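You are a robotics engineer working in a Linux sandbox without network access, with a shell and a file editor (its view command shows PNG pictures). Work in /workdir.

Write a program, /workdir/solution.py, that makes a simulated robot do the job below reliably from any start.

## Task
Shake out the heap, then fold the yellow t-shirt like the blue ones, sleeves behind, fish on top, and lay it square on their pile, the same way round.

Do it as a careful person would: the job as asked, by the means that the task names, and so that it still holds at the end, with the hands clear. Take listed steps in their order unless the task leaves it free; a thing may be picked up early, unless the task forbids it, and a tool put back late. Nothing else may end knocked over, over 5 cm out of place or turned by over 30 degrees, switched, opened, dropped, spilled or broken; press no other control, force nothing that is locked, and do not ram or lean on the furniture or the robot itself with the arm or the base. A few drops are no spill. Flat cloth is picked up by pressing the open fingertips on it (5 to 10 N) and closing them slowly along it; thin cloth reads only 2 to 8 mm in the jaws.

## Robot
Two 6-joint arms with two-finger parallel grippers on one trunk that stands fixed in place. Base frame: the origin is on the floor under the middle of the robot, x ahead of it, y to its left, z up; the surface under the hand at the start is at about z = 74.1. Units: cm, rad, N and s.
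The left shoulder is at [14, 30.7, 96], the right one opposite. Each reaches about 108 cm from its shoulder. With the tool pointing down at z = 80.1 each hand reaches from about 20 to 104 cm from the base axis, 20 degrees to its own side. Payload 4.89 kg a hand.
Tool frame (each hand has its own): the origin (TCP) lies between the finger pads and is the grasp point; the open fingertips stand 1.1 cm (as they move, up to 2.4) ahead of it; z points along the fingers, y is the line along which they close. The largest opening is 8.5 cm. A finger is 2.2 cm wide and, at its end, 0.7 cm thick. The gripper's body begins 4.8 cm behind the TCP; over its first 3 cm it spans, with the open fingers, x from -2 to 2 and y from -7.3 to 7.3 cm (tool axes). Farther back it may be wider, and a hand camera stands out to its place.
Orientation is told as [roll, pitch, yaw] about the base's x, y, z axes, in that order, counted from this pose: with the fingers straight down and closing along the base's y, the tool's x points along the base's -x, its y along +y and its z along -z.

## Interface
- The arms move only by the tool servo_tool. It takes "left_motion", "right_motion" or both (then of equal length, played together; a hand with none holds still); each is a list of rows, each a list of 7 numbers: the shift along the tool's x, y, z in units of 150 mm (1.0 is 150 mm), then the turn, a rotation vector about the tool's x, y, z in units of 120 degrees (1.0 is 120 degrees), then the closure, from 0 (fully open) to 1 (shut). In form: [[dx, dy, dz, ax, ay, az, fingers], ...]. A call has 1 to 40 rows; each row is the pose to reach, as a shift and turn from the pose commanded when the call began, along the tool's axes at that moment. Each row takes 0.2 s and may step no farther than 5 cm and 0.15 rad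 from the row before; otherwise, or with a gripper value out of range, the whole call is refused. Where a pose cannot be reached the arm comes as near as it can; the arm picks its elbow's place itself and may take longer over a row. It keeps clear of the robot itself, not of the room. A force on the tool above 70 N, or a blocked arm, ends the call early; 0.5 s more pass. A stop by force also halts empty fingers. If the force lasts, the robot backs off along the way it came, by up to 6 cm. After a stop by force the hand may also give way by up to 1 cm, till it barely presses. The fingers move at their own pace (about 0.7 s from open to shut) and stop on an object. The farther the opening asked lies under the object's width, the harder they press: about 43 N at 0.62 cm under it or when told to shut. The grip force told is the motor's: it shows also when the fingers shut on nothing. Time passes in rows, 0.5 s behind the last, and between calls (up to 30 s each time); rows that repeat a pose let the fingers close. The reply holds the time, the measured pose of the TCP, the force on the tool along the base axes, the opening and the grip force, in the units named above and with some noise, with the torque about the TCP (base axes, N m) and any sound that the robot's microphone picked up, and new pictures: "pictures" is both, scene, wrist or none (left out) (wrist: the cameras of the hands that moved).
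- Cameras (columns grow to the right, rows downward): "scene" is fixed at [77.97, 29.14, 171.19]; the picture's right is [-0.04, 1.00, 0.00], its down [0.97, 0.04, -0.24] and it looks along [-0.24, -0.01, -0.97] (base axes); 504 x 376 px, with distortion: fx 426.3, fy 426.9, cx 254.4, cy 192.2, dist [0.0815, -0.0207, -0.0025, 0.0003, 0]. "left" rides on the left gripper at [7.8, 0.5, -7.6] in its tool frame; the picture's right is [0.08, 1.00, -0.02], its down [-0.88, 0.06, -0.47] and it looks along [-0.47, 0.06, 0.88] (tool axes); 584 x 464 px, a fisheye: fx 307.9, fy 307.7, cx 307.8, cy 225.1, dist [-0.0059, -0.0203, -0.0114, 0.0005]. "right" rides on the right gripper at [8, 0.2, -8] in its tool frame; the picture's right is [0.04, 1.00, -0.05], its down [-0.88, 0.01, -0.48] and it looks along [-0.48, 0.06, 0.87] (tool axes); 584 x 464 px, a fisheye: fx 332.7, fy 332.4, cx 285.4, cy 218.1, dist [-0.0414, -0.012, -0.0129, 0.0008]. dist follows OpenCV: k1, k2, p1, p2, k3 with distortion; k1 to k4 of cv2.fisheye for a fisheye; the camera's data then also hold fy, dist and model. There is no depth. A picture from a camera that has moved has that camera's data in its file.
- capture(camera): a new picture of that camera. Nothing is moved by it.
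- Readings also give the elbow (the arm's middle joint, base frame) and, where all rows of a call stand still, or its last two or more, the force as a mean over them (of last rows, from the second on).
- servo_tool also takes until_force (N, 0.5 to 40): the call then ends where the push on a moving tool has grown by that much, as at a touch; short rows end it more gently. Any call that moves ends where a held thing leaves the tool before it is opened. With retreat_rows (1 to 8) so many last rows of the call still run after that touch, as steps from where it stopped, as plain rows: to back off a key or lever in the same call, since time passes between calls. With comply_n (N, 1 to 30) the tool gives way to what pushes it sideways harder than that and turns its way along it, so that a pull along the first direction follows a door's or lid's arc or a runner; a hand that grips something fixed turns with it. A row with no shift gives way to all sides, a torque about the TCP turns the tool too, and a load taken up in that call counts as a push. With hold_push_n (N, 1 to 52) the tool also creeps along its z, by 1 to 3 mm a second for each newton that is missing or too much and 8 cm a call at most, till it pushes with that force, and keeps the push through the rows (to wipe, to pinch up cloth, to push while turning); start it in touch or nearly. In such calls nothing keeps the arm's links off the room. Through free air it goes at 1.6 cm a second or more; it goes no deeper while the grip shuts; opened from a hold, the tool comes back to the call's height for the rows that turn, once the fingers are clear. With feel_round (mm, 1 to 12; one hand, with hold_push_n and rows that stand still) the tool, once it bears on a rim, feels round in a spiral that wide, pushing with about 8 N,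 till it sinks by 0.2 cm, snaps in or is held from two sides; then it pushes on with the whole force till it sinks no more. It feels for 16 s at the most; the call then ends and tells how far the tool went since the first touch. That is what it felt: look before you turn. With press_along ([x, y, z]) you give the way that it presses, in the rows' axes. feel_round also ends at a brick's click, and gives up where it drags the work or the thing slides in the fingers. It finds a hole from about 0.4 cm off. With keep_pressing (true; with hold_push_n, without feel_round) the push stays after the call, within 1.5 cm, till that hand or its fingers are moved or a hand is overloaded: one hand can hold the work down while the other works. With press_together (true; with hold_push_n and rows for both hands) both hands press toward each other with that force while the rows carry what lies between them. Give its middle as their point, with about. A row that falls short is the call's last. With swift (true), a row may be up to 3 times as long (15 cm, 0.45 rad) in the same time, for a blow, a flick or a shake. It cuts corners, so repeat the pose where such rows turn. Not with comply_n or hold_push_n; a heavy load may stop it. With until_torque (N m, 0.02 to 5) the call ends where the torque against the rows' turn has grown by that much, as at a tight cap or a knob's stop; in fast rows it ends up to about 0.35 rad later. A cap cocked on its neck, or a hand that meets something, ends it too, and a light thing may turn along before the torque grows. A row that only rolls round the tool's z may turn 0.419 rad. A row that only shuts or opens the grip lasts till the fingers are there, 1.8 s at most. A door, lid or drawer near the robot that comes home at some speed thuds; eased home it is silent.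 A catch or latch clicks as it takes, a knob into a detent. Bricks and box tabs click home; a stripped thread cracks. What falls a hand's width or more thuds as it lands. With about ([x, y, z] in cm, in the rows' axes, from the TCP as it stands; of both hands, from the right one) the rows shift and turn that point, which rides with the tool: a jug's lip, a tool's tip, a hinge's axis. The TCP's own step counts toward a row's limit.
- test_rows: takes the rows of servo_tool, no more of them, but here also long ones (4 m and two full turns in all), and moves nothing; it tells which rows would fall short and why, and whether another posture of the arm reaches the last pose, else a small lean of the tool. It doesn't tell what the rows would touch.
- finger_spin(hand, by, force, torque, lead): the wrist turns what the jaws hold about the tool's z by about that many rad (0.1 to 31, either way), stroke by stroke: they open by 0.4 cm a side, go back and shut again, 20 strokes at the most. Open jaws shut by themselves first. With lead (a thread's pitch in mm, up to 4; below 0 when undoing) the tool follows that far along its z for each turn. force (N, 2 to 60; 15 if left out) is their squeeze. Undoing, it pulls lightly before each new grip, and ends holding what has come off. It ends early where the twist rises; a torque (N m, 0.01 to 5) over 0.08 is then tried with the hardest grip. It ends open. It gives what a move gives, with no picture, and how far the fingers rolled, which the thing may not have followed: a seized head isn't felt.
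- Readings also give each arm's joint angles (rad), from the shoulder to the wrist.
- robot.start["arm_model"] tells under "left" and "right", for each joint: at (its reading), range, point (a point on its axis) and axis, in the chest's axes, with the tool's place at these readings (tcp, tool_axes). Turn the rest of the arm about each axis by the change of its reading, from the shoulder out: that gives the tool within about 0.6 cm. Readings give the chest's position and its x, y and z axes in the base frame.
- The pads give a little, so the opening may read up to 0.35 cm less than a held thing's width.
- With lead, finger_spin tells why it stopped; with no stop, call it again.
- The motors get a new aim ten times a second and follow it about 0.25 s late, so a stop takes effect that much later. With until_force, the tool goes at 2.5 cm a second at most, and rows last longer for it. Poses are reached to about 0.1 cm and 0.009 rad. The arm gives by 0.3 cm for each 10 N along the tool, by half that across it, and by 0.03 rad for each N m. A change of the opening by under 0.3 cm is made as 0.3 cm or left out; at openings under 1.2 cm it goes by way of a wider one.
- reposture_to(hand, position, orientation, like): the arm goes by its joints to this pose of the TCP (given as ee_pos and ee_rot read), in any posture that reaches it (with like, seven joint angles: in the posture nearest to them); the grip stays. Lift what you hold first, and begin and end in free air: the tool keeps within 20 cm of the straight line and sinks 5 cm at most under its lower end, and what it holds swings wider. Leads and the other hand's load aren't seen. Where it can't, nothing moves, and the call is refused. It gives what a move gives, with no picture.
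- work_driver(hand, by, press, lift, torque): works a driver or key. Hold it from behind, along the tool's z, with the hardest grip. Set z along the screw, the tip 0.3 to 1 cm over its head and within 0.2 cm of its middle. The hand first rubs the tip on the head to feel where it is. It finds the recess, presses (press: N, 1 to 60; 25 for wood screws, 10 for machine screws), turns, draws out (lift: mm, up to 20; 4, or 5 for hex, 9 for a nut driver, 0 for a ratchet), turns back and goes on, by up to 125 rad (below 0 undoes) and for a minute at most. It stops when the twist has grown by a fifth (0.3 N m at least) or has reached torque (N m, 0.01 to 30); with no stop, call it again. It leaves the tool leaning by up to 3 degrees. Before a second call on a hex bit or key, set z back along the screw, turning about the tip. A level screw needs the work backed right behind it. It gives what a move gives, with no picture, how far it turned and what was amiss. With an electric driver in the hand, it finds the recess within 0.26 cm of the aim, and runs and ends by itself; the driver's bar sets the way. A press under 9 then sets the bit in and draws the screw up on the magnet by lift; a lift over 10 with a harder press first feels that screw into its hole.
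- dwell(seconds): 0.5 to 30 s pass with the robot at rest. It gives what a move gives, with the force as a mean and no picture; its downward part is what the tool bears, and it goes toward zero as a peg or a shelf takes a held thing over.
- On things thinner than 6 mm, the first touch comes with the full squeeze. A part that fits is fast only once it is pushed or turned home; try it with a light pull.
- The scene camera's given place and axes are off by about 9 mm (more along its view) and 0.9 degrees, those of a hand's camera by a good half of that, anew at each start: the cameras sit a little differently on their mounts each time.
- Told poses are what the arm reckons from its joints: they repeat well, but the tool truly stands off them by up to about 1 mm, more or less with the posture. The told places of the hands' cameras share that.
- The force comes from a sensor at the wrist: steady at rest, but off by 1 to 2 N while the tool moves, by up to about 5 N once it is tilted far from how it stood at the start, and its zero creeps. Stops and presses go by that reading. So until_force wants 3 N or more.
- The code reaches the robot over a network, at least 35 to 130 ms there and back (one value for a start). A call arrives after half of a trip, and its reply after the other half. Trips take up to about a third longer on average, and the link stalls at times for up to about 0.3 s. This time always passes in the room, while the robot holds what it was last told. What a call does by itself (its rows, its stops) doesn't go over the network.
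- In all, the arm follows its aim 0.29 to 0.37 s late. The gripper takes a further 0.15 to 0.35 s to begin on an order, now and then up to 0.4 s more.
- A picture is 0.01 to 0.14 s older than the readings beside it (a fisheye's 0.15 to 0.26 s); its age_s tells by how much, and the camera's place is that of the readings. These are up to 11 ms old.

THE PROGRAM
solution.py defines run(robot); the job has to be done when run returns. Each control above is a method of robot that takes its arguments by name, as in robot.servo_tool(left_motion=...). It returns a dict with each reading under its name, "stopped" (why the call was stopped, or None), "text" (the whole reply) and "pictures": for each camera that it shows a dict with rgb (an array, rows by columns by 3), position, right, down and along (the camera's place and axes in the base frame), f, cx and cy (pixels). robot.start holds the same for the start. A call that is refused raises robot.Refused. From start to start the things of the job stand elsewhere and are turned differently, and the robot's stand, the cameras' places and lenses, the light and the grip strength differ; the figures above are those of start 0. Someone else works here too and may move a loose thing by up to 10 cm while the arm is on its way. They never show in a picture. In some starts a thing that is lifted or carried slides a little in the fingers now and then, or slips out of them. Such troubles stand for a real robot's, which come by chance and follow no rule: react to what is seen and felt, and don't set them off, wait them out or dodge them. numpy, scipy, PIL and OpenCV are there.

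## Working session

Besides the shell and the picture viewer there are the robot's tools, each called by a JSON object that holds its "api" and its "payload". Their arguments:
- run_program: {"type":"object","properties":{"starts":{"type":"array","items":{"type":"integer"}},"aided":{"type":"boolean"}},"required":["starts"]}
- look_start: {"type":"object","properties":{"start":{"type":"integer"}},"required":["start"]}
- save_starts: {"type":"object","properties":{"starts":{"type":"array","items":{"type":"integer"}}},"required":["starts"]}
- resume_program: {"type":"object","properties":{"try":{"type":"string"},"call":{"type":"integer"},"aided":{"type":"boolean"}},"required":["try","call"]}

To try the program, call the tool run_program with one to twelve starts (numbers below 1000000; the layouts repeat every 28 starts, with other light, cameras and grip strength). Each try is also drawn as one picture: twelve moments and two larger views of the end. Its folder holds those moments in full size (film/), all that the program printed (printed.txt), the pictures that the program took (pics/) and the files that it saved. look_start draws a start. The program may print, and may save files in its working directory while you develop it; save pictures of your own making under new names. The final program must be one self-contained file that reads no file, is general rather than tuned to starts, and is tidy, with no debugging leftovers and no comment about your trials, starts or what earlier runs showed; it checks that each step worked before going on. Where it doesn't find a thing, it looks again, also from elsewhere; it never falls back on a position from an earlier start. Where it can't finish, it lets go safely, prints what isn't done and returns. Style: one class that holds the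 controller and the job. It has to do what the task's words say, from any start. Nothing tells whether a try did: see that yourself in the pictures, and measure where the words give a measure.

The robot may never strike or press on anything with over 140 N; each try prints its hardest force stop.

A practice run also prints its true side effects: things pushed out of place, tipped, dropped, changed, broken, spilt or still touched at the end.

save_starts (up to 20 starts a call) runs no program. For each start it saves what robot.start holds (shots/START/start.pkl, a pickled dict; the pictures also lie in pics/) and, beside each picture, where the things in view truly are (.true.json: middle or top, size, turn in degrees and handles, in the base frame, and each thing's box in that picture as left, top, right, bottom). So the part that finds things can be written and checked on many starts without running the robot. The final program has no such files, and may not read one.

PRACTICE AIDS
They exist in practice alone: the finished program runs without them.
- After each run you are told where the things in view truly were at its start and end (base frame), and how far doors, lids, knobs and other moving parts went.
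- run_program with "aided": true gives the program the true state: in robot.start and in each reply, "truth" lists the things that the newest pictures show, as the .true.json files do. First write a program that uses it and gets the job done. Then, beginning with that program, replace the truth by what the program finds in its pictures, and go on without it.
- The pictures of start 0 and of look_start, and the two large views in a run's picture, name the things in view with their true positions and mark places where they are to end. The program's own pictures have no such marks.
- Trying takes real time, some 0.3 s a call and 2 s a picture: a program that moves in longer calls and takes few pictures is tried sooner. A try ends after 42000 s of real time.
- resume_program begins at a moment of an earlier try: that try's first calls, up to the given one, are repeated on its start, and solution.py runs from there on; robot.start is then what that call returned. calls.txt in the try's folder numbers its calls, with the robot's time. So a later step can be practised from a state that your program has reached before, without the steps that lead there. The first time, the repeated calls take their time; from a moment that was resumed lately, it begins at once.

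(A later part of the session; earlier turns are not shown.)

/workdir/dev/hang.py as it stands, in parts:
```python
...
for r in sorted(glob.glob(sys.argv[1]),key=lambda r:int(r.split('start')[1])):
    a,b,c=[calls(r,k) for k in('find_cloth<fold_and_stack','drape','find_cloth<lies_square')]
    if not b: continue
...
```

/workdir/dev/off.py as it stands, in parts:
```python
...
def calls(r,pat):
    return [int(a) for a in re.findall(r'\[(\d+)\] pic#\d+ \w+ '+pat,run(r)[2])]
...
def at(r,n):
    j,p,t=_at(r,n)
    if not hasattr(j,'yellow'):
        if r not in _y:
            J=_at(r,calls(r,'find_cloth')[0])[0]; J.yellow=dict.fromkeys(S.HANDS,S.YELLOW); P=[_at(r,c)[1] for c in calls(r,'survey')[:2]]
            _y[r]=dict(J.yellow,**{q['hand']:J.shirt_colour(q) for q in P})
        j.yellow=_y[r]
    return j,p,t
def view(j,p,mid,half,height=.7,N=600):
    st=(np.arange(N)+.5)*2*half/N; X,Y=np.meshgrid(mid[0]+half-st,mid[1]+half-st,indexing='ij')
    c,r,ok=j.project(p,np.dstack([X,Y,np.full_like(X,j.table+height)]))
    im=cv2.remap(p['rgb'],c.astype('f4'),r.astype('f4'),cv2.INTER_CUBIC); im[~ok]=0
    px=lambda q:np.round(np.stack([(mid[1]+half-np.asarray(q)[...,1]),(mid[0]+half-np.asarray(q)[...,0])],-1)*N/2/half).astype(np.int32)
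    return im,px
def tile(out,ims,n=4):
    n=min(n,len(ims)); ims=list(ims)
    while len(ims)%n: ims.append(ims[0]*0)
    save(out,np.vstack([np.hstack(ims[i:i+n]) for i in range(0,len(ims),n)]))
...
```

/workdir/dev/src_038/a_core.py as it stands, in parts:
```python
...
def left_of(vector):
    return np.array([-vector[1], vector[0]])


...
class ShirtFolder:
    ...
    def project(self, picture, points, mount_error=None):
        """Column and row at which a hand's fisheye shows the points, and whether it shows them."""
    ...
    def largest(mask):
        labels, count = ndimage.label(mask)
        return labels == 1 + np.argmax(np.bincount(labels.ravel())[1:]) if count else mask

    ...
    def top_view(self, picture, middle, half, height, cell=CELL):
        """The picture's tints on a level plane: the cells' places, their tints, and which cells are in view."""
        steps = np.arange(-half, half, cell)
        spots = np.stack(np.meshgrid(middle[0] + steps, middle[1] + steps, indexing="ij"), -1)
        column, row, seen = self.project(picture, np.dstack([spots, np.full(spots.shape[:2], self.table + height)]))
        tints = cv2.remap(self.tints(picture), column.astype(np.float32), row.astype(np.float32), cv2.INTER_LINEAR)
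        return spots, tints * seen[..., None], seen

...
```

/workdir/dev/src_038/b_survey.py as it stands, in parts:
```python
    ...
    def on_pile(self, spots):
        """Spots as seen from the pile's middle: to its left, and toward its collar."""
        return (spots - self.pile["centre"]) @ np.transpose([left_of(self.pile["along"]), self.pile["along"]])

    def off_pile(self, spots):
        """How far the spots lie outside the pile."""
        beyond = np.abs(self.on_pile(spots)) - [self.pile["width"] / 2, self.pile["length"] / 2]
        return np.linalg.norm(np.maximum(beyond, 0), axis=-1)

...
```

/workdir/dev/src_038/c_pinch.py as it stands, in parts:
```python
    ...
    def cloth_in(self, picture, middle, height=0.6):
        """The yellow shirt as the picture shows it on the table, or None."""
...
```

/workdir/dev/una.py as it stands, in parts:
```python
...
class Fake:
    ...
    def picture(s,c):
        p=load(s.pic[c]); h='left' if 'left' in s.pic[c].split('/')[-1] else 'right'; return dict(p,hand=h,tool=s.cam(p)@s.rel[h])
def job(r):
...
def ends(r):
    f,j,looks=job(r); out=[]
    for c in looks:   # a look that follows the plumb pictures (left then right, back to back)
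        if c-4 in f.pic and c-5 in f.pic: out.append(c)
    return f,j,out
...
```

View /workdir/v/a.png

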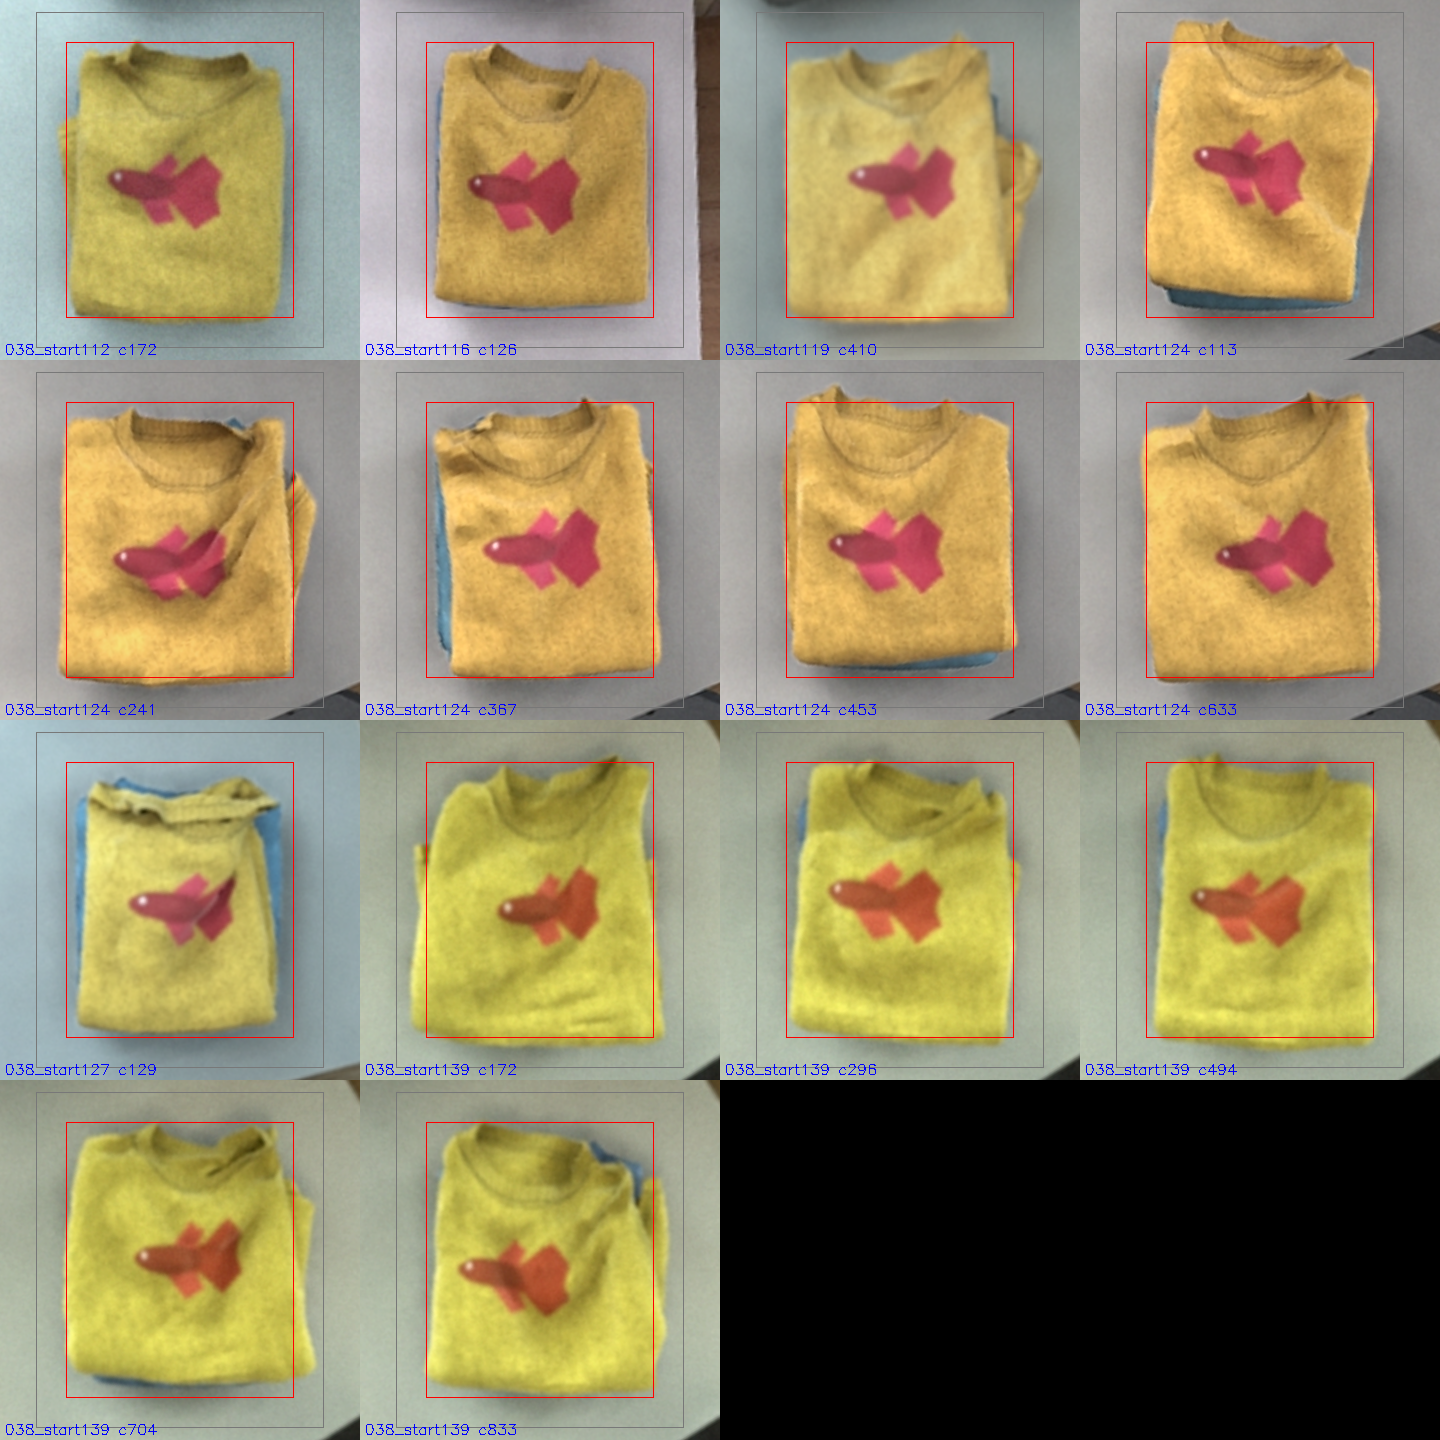

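View /workdir/runs/038_start139/film.png

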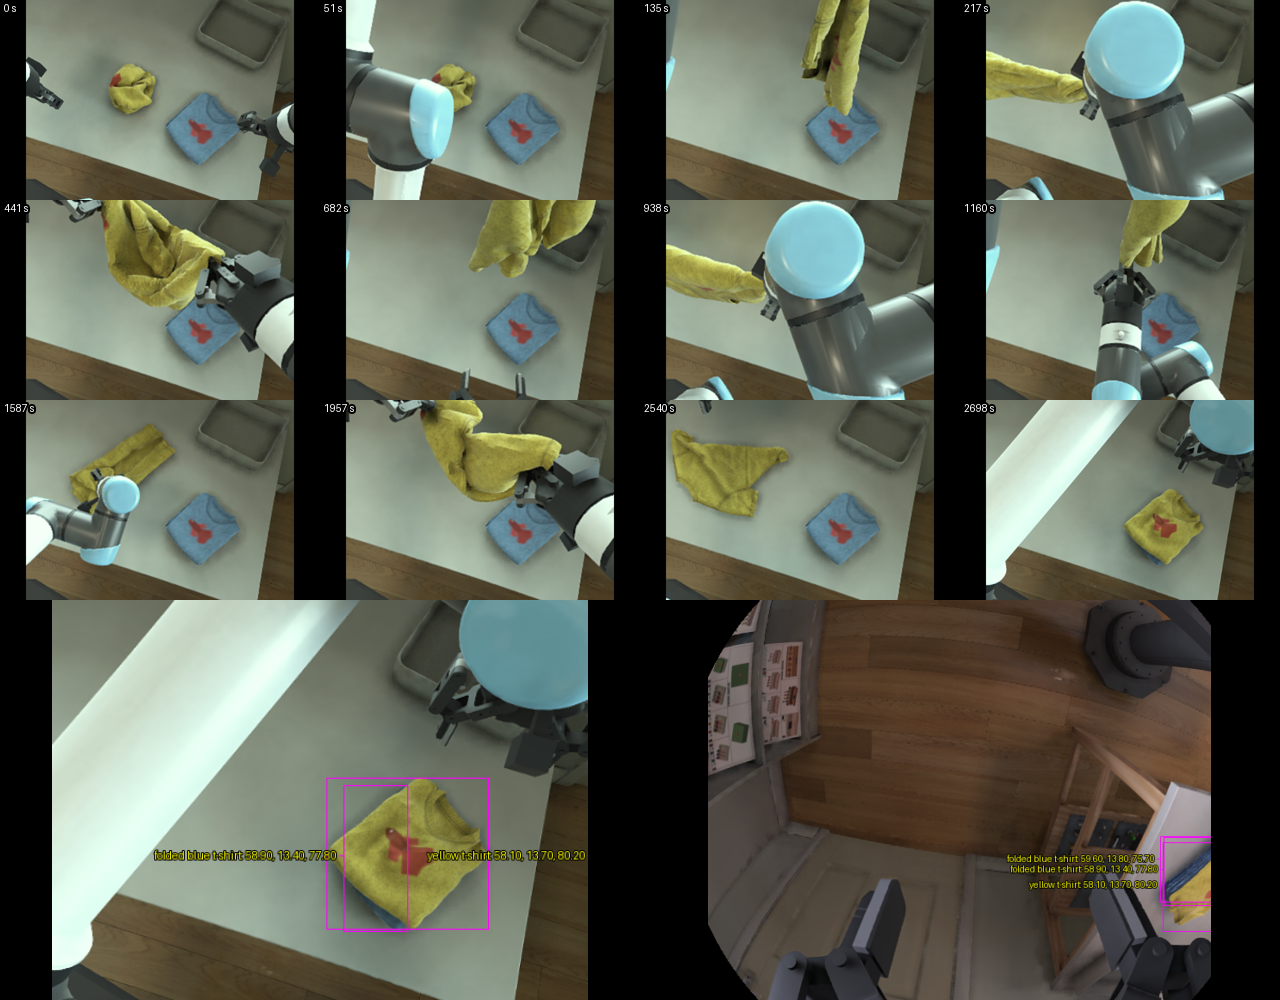

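```bash
cd /workdir; cat > dev/t23.py <<'EOF'
from una import *
from scipy import ndimage
for d in sorted(glob.glob('/workdir/runs/028*')+glob.glob('/workdir/runs/038*')):
    r=d.split('/')[-1]; f,j,cs=ends(r); o=[]
    for c in cs:
        p=f.picture(c); cl=j.cloth_in(p,j.pile['centre'],j.pile['height']+1.6)
        sp,t,_=j.top_view(p,j.pile['centre'],16.,j.pile['height']+1.6); inside=j.off_pile(sp)==0
        m=j.largest(inside&(t[...,0]>np.median(t[...,0][inside])+.3))
        o.append('%.2f>%.2f %s'%(len(cl['fish'])/j.pile['print'],m.sum()/j.pile['print'],(j.on_pile(sp[m].mean(0))-j.on_pile(j.pile['fish'])).round(1)))
    print(r,j.pile['print'],j.yellow['left'].round(2),' | '.join(o))
EOF
python3 dev/t23.py; python3 dev/una.py 038_start119 0 410
```

```text
028_start59 919 [ 0.12  0.75 -0.29] 0.93>1.14 [1.4 1.4]
028_start61 952 [ 0.2   0.66 -0.28] 1.00>1.05 [1.1 1.8] | 0.96>0.99 [-0.4  1.5]
028_start66 843 [ 0.15  0.56 -0.36] 0.91>0.98 [2.2 2.1] | 0.73>0.79 [0.3 1.8] | 0.87>0.92 [0.5 2.8]
028_start69 919 [ 0.18  0.62 -0.32] 0.92>0.98 [1.1 1.5]
028_start71 873 [ 0.13  0.66 -0.29] 0.77>0.93 [-0.8  1.9]
028_start72 884 [ 0.2   0.51 -0.25] 0.90>0.87 [-2.   8.1] | 1.06>1.05 [0.9 2.7]
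028_start78 902 [ 0.15  0.8  -0.25] 0.81>0.99 [0.5 2.4]
028_start79 902 [ 0.13  0.86 -0.2 ] 0.86>1.05 [1.7 1.7] | 0.79>0.98 [0.3 1.8]
028_start80 949 [ 0.15  0.85 -0.46] 0.67>0.84 [1.8 0.6] | 0.75>0.93 [-0.6  1.7] | 0.79>0.97 [0.2 2.3]
028_start81 885 [ 0.18  0.64 -0.43] 
028_start82 975 [ 0.2   0.88 -0.18] 0.93>1.05 [-0.7  0.9]
028_start83 967 [ 0.19  0.65 -0.53] 0.86>0.88 [-0.2  0.8] | 0.97>0.99 [1.3 2. ]
038_start112 890 [ 0.19  0.63 -0.32] 0.94>0.99 [1.2 1.5] | 1.01>1.06 [0.8 2.3]
038_start114 918 [ 0.18  0.91 -0.29] 0.93>1.10 [0.1 1.5]
038_start116 858 [ 0.16  0.57 -0.34] 1.03>1.09 [1.5 1.2] | 1.01>1.06 [0.4 1.3]
038_start119 821 [ 0.16  0.49 -0.05] 0.93>0.96 [-0.2  2.2] | 0.95>0.96 [0.5 1.9]
038_start121 919 [ 0.15  0.76 -0.33] 0.82>0.95 [-0.3  2.9]
038_start122 929 [ 0.19  0.88 -0.23] 0.86>0.97 [-0.2  1.4]
038_start124 928 [ 0.19  0.55 -0.14] 0.95>0.96 [0.8 3.1] | 0.95>0.97 [0.8 0.3] | 1.00>1.02 [-0.4  1.5] | 1.06>1.08 [1.1 1.3] | 1.00>1.04 [-1.4  1.3] | 0.99>1.01 [-0.2  0.5]
038_start127 904 [ 0.17  0.62 -0.15] 0.71>0.78 [-0.2  1.6] | 0.95>1.02 [0.5 1.6]
038_start130 887 [ 0.18  0.66 -0.35] 0.98>1.07 [-0.3  1.7]
038_start133 914 [ 0.11  1.   -0.24] 0.56>0.94 [0.9 0.5]
038_start137 939 [ 0.2   0.76 -0.46] 0.79>0.94 [-1.2  0.4]
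038_start139 833 [0.05 0.67 0.13] 0.48>0.91 [-0.8  1.7] | 0.69>1.09 [1.3 2.2] | 0.65>1.07 [1.1 1.6] | 0.41>0.95 [-0.8  2.4] | 0.52>0.99 [2.  0.8] | 0.74>1.12 [0.5 1.4]
21.756470807152894 18.088228535775905 [92.34885851 18.97019352  2.89159265  0.98002121] [ 0.477  0.02  -0.109  0.004 -0.004  0.003] need 1263.9411024449414
```

View /workdir/v/a.png

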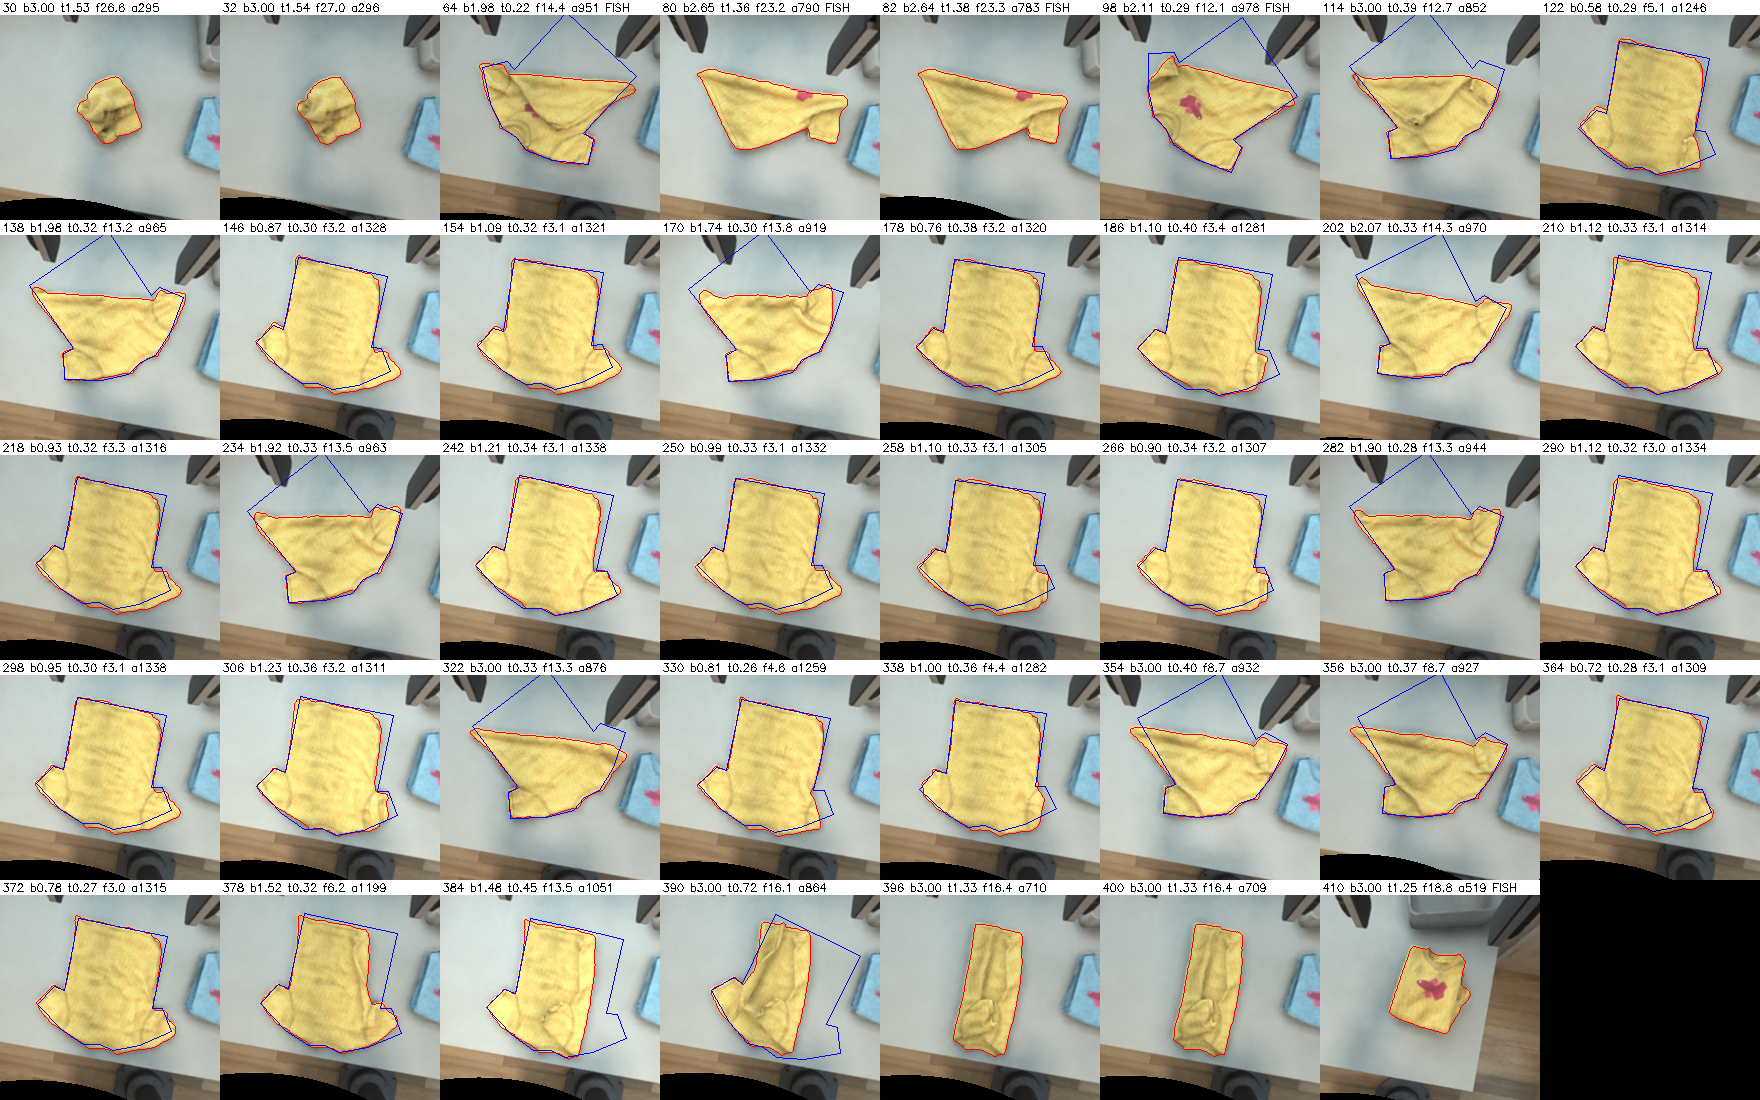

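```bash
cd /workdir; cat > dev/t24.py <<'EOF'
from una import *
f,j,looks=job(sys.argv[1]); ims=[]
for c in map(int,sys.argv[2:]):
    p=f.picture(c); m=np.array(p['position'][:2])+5*j.ahead; cl=j.cloth_in(p,m); im,px=view(j,p,cl['centre'],30,N=520)
    g=im.astype('f4'); im=np.clip((g-90)*1.55,0,255).astype('u1'); ims.append(im)
tile('/workdir/v/b.png',ims,3)
EOF
python3 dev/t24.py 038_start119 64 98 122 154 242 290; python3 dev/una.py 038_start139 0 1200
```

```text
21.956918253373615 18.28182852163415 [82.20805517 39.7930522   2.64159265  0.98905037] [-0.01  -0.04   0.049  0.    -0.001 -0.   ] need 1287.3383594835975
```

View /workdir/v/b.png

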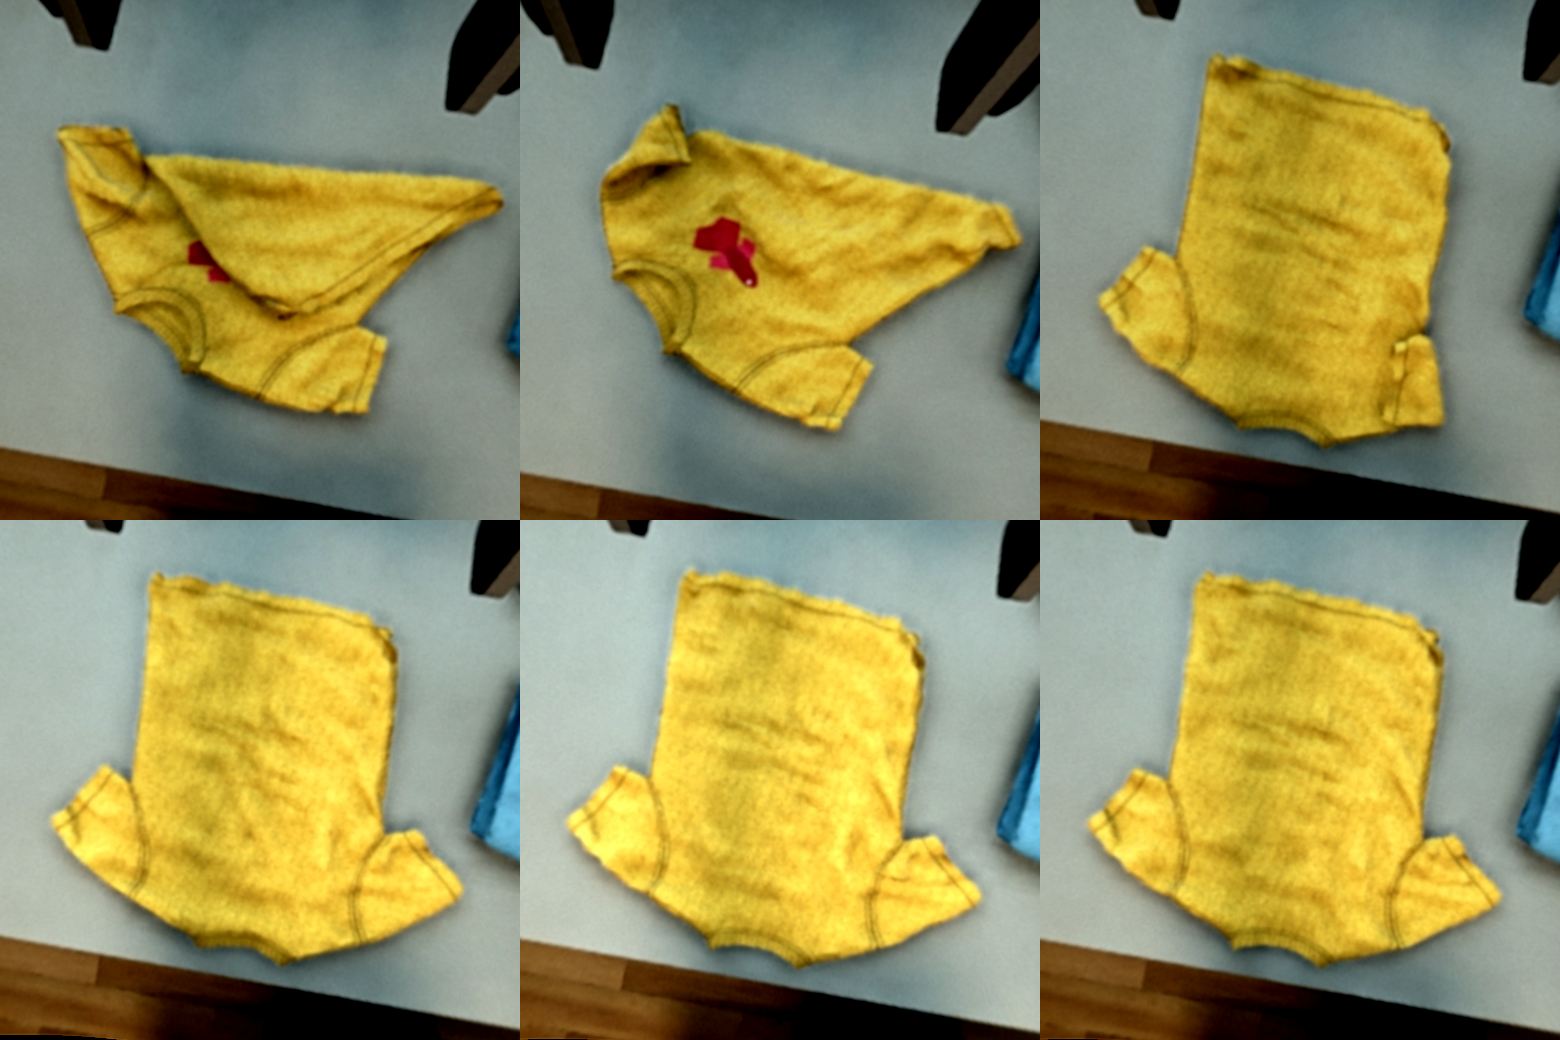

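View /workdir/v/a.png

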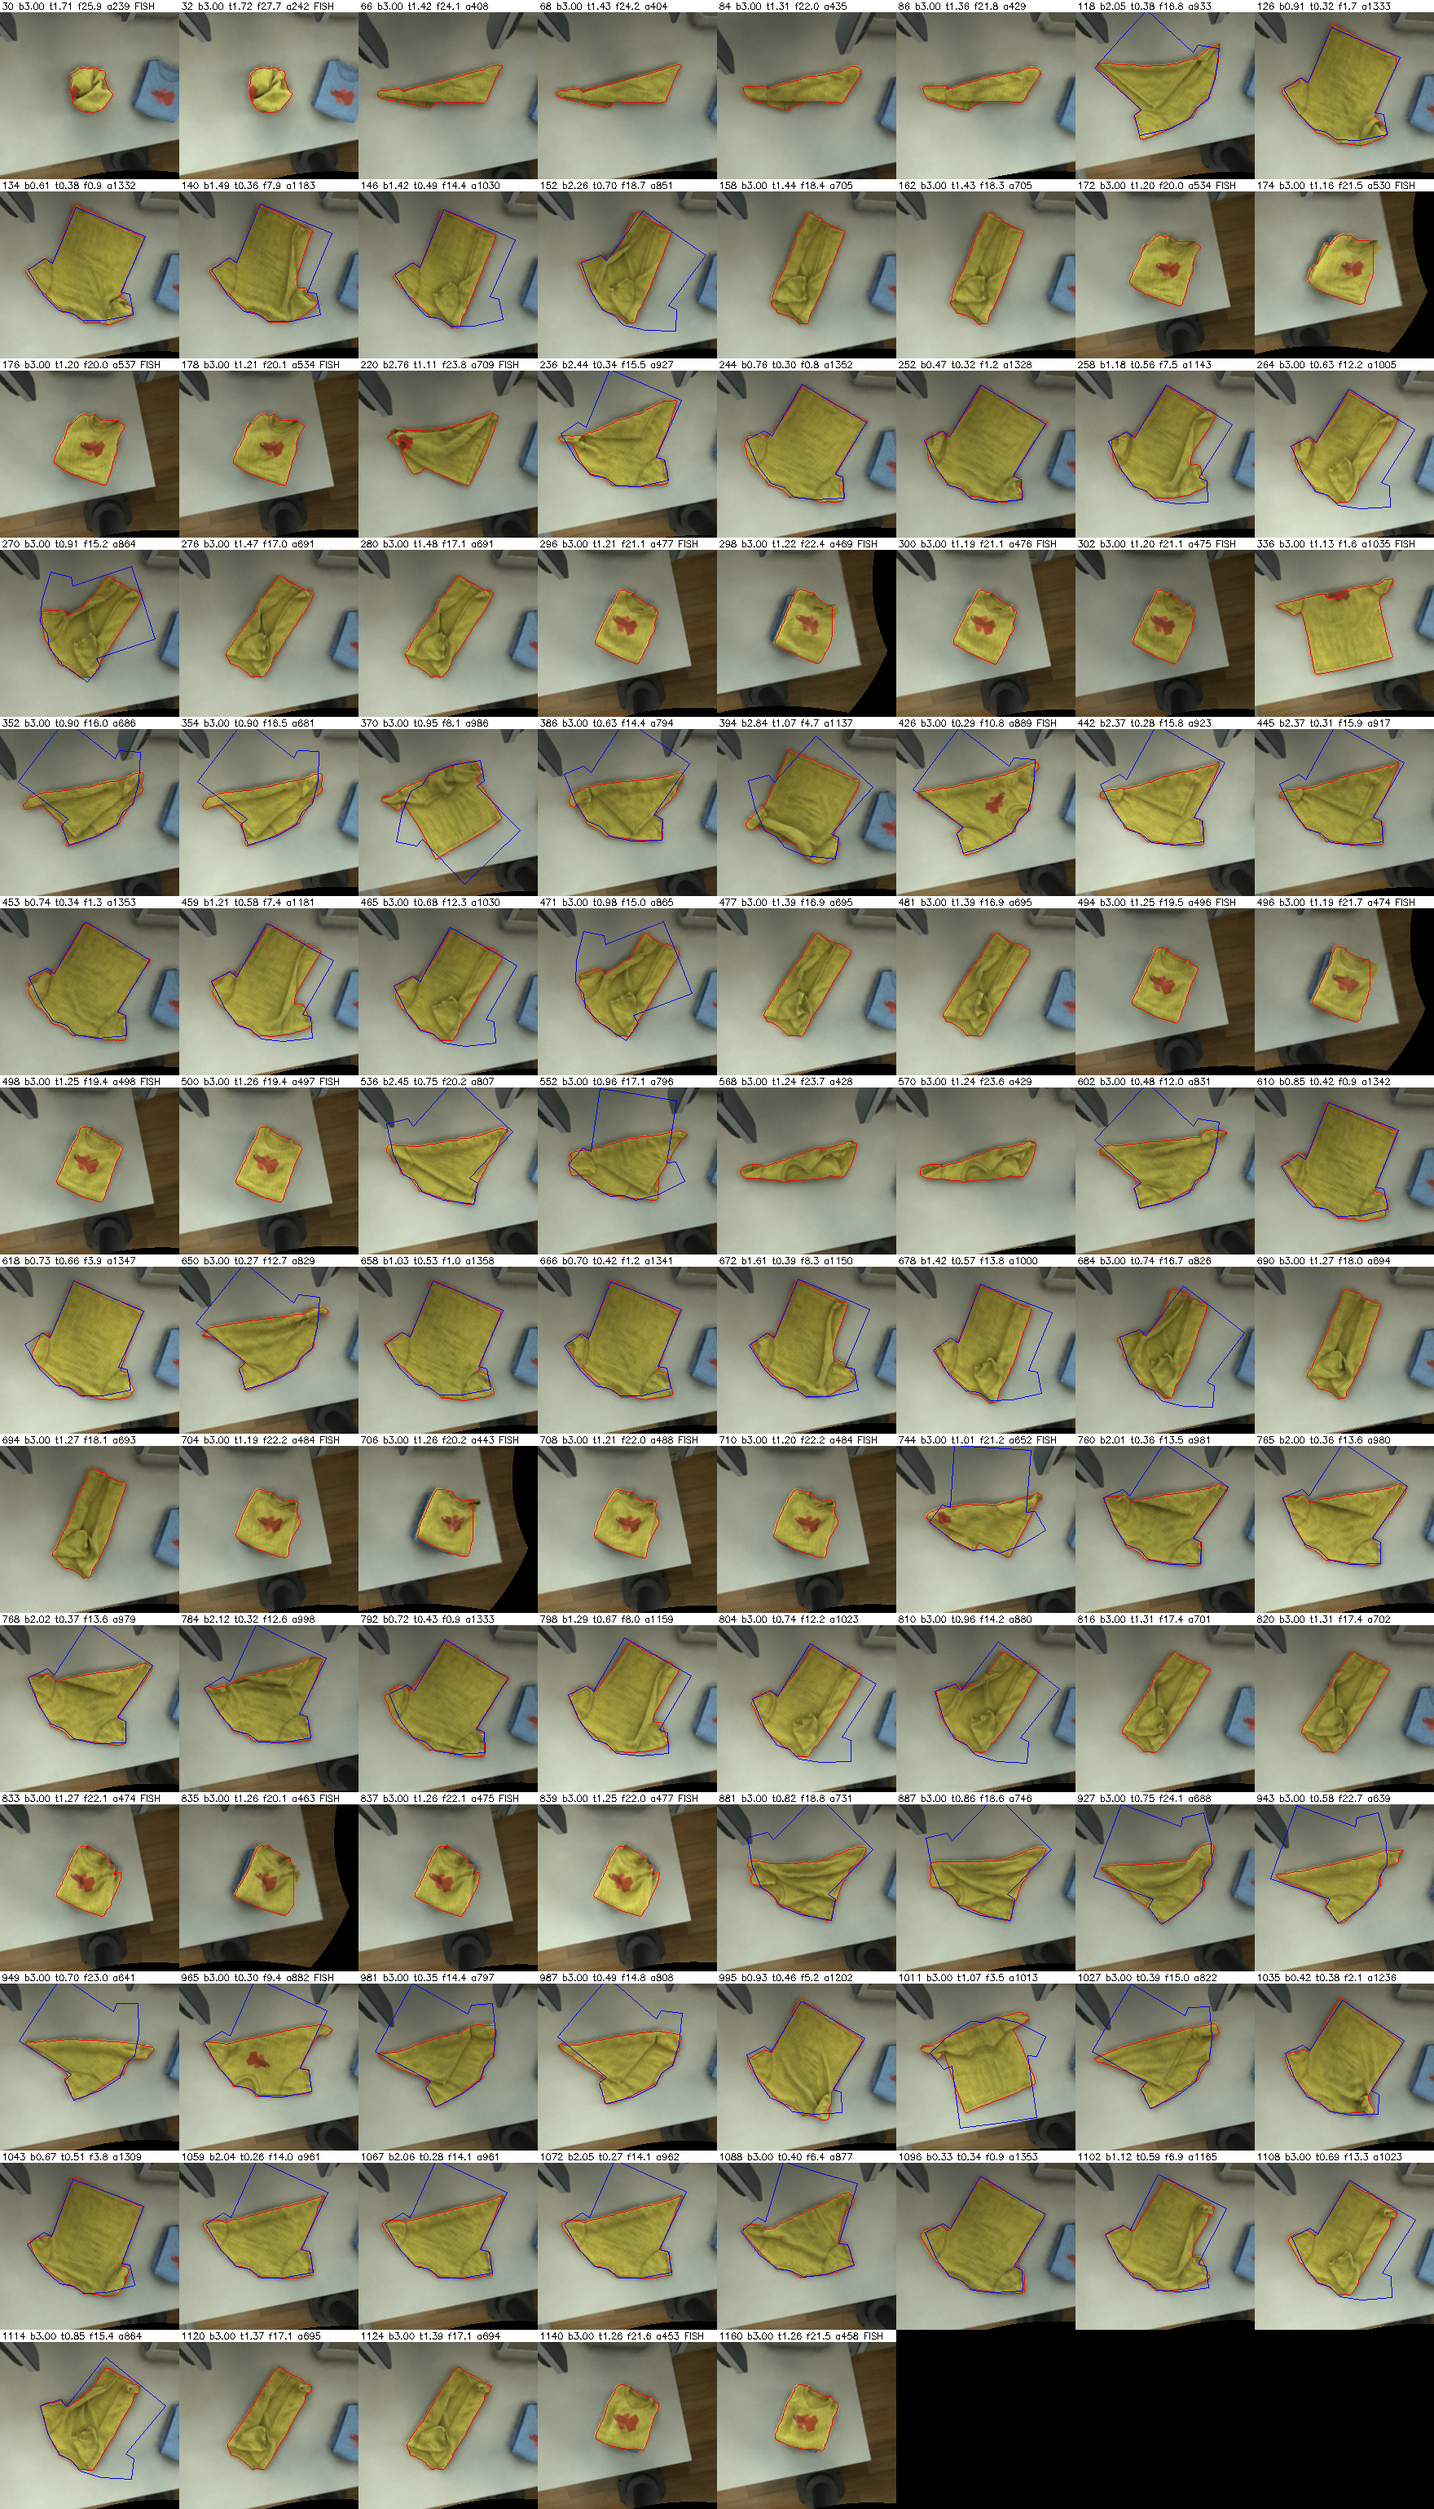

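```bash
cd /workdir; cat > dev/t25.py <<'EOF'
from una import *
import off,re
from scipy import ndimage
def feats(j,p):
    h=j.pile['height']+1.6; cl=j.cloth_in(p,j.pile['centre'],h)
    sp,t,_=j.top_view(p,j.pile['centre'],16.,h); inside=j.off_pile(sp)==0
    m=j.largest(inside&(t[...,0]>np.median(t[...,0][inside])+.3)); fish=j.on_pile(sp[m].mean(0))
    q=j.on_pile(cl['outline']); top=q[(np.abs(q[:,0]-fish[0])<6)&(q[:,1]>fish[1]),1]
    b=j.on_pile(j.pile['outline']); bf=j.on_pile(j.pile['fish']); bt=b[(np.abs(b[:,0])<6)&(b[:,1]>0),1].mean()-bf[1]
    k=7; a=-S.left_of(j.pile['along']); X,Y=np.meshgrid(np.arange(-12,12,1/k),np.arange(15,-6,-1/k)); P=j.pile['centre']+X[...,None]*a+Y[...,None]*j.pile['along']
    cc,rr,ok=j.project(p,np.dstack([P,np.full_like(X,j.table+h)])); im=cv2.remap(p['rgb'],cc.astype('f4'),rr.astype('f4'),cv2.INTER_CUBIC); im=np.clip(im*(200/np.percentile(im,90)),0,255).astype('u1')
    return top.mean()-fish[1]-bt,bt,m.sum()/j.pile['print'],fish[0]-j.on_pile(cl['centre'])[0],im
rows=[]
for d in sorted(glob.glob('/workdir/runs/028*')+glob.glob('/workdir/runs/038*')):
    r=d.split('/')[-1]; f,j,cs=ends(r)
    for c in cs: rows.append((*feats(j,f.picture(c)),r[9:],c))
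for d in sorted(glob.glob('runs/037*')):
    r=d[5:]
    for c in off.calls(r,'find_cloth<lies_square'):
        j,p,t=off.at(r,c); rows.append((*feats(j,p),r[9:],c))
rows.sort(key=lambda x:x[0]); ims=[]
for x in rows:
    im=x[4]; cv2.rectangle(im,(0,0),(168,13),(255,255,255),-1); cv2.putText(im,'%.1f f%.2f x%.1f %s'%(x[0],x[2],x[3],x[5]),(1,11),0,.4,(0,0,0)); ims.append(im)
print(len(rows),np.round([x[1] for x in rows],1)[::5]); tile('/workdir/v/a.png',ims,9)
EOF
python3 dev/t25.py
```

```text
69 [12.3 12.4 12.4 12.8 12.6 12.3 12.7 12.1 12.4 12.4 12.3 12.3 12.2 12.3]
```

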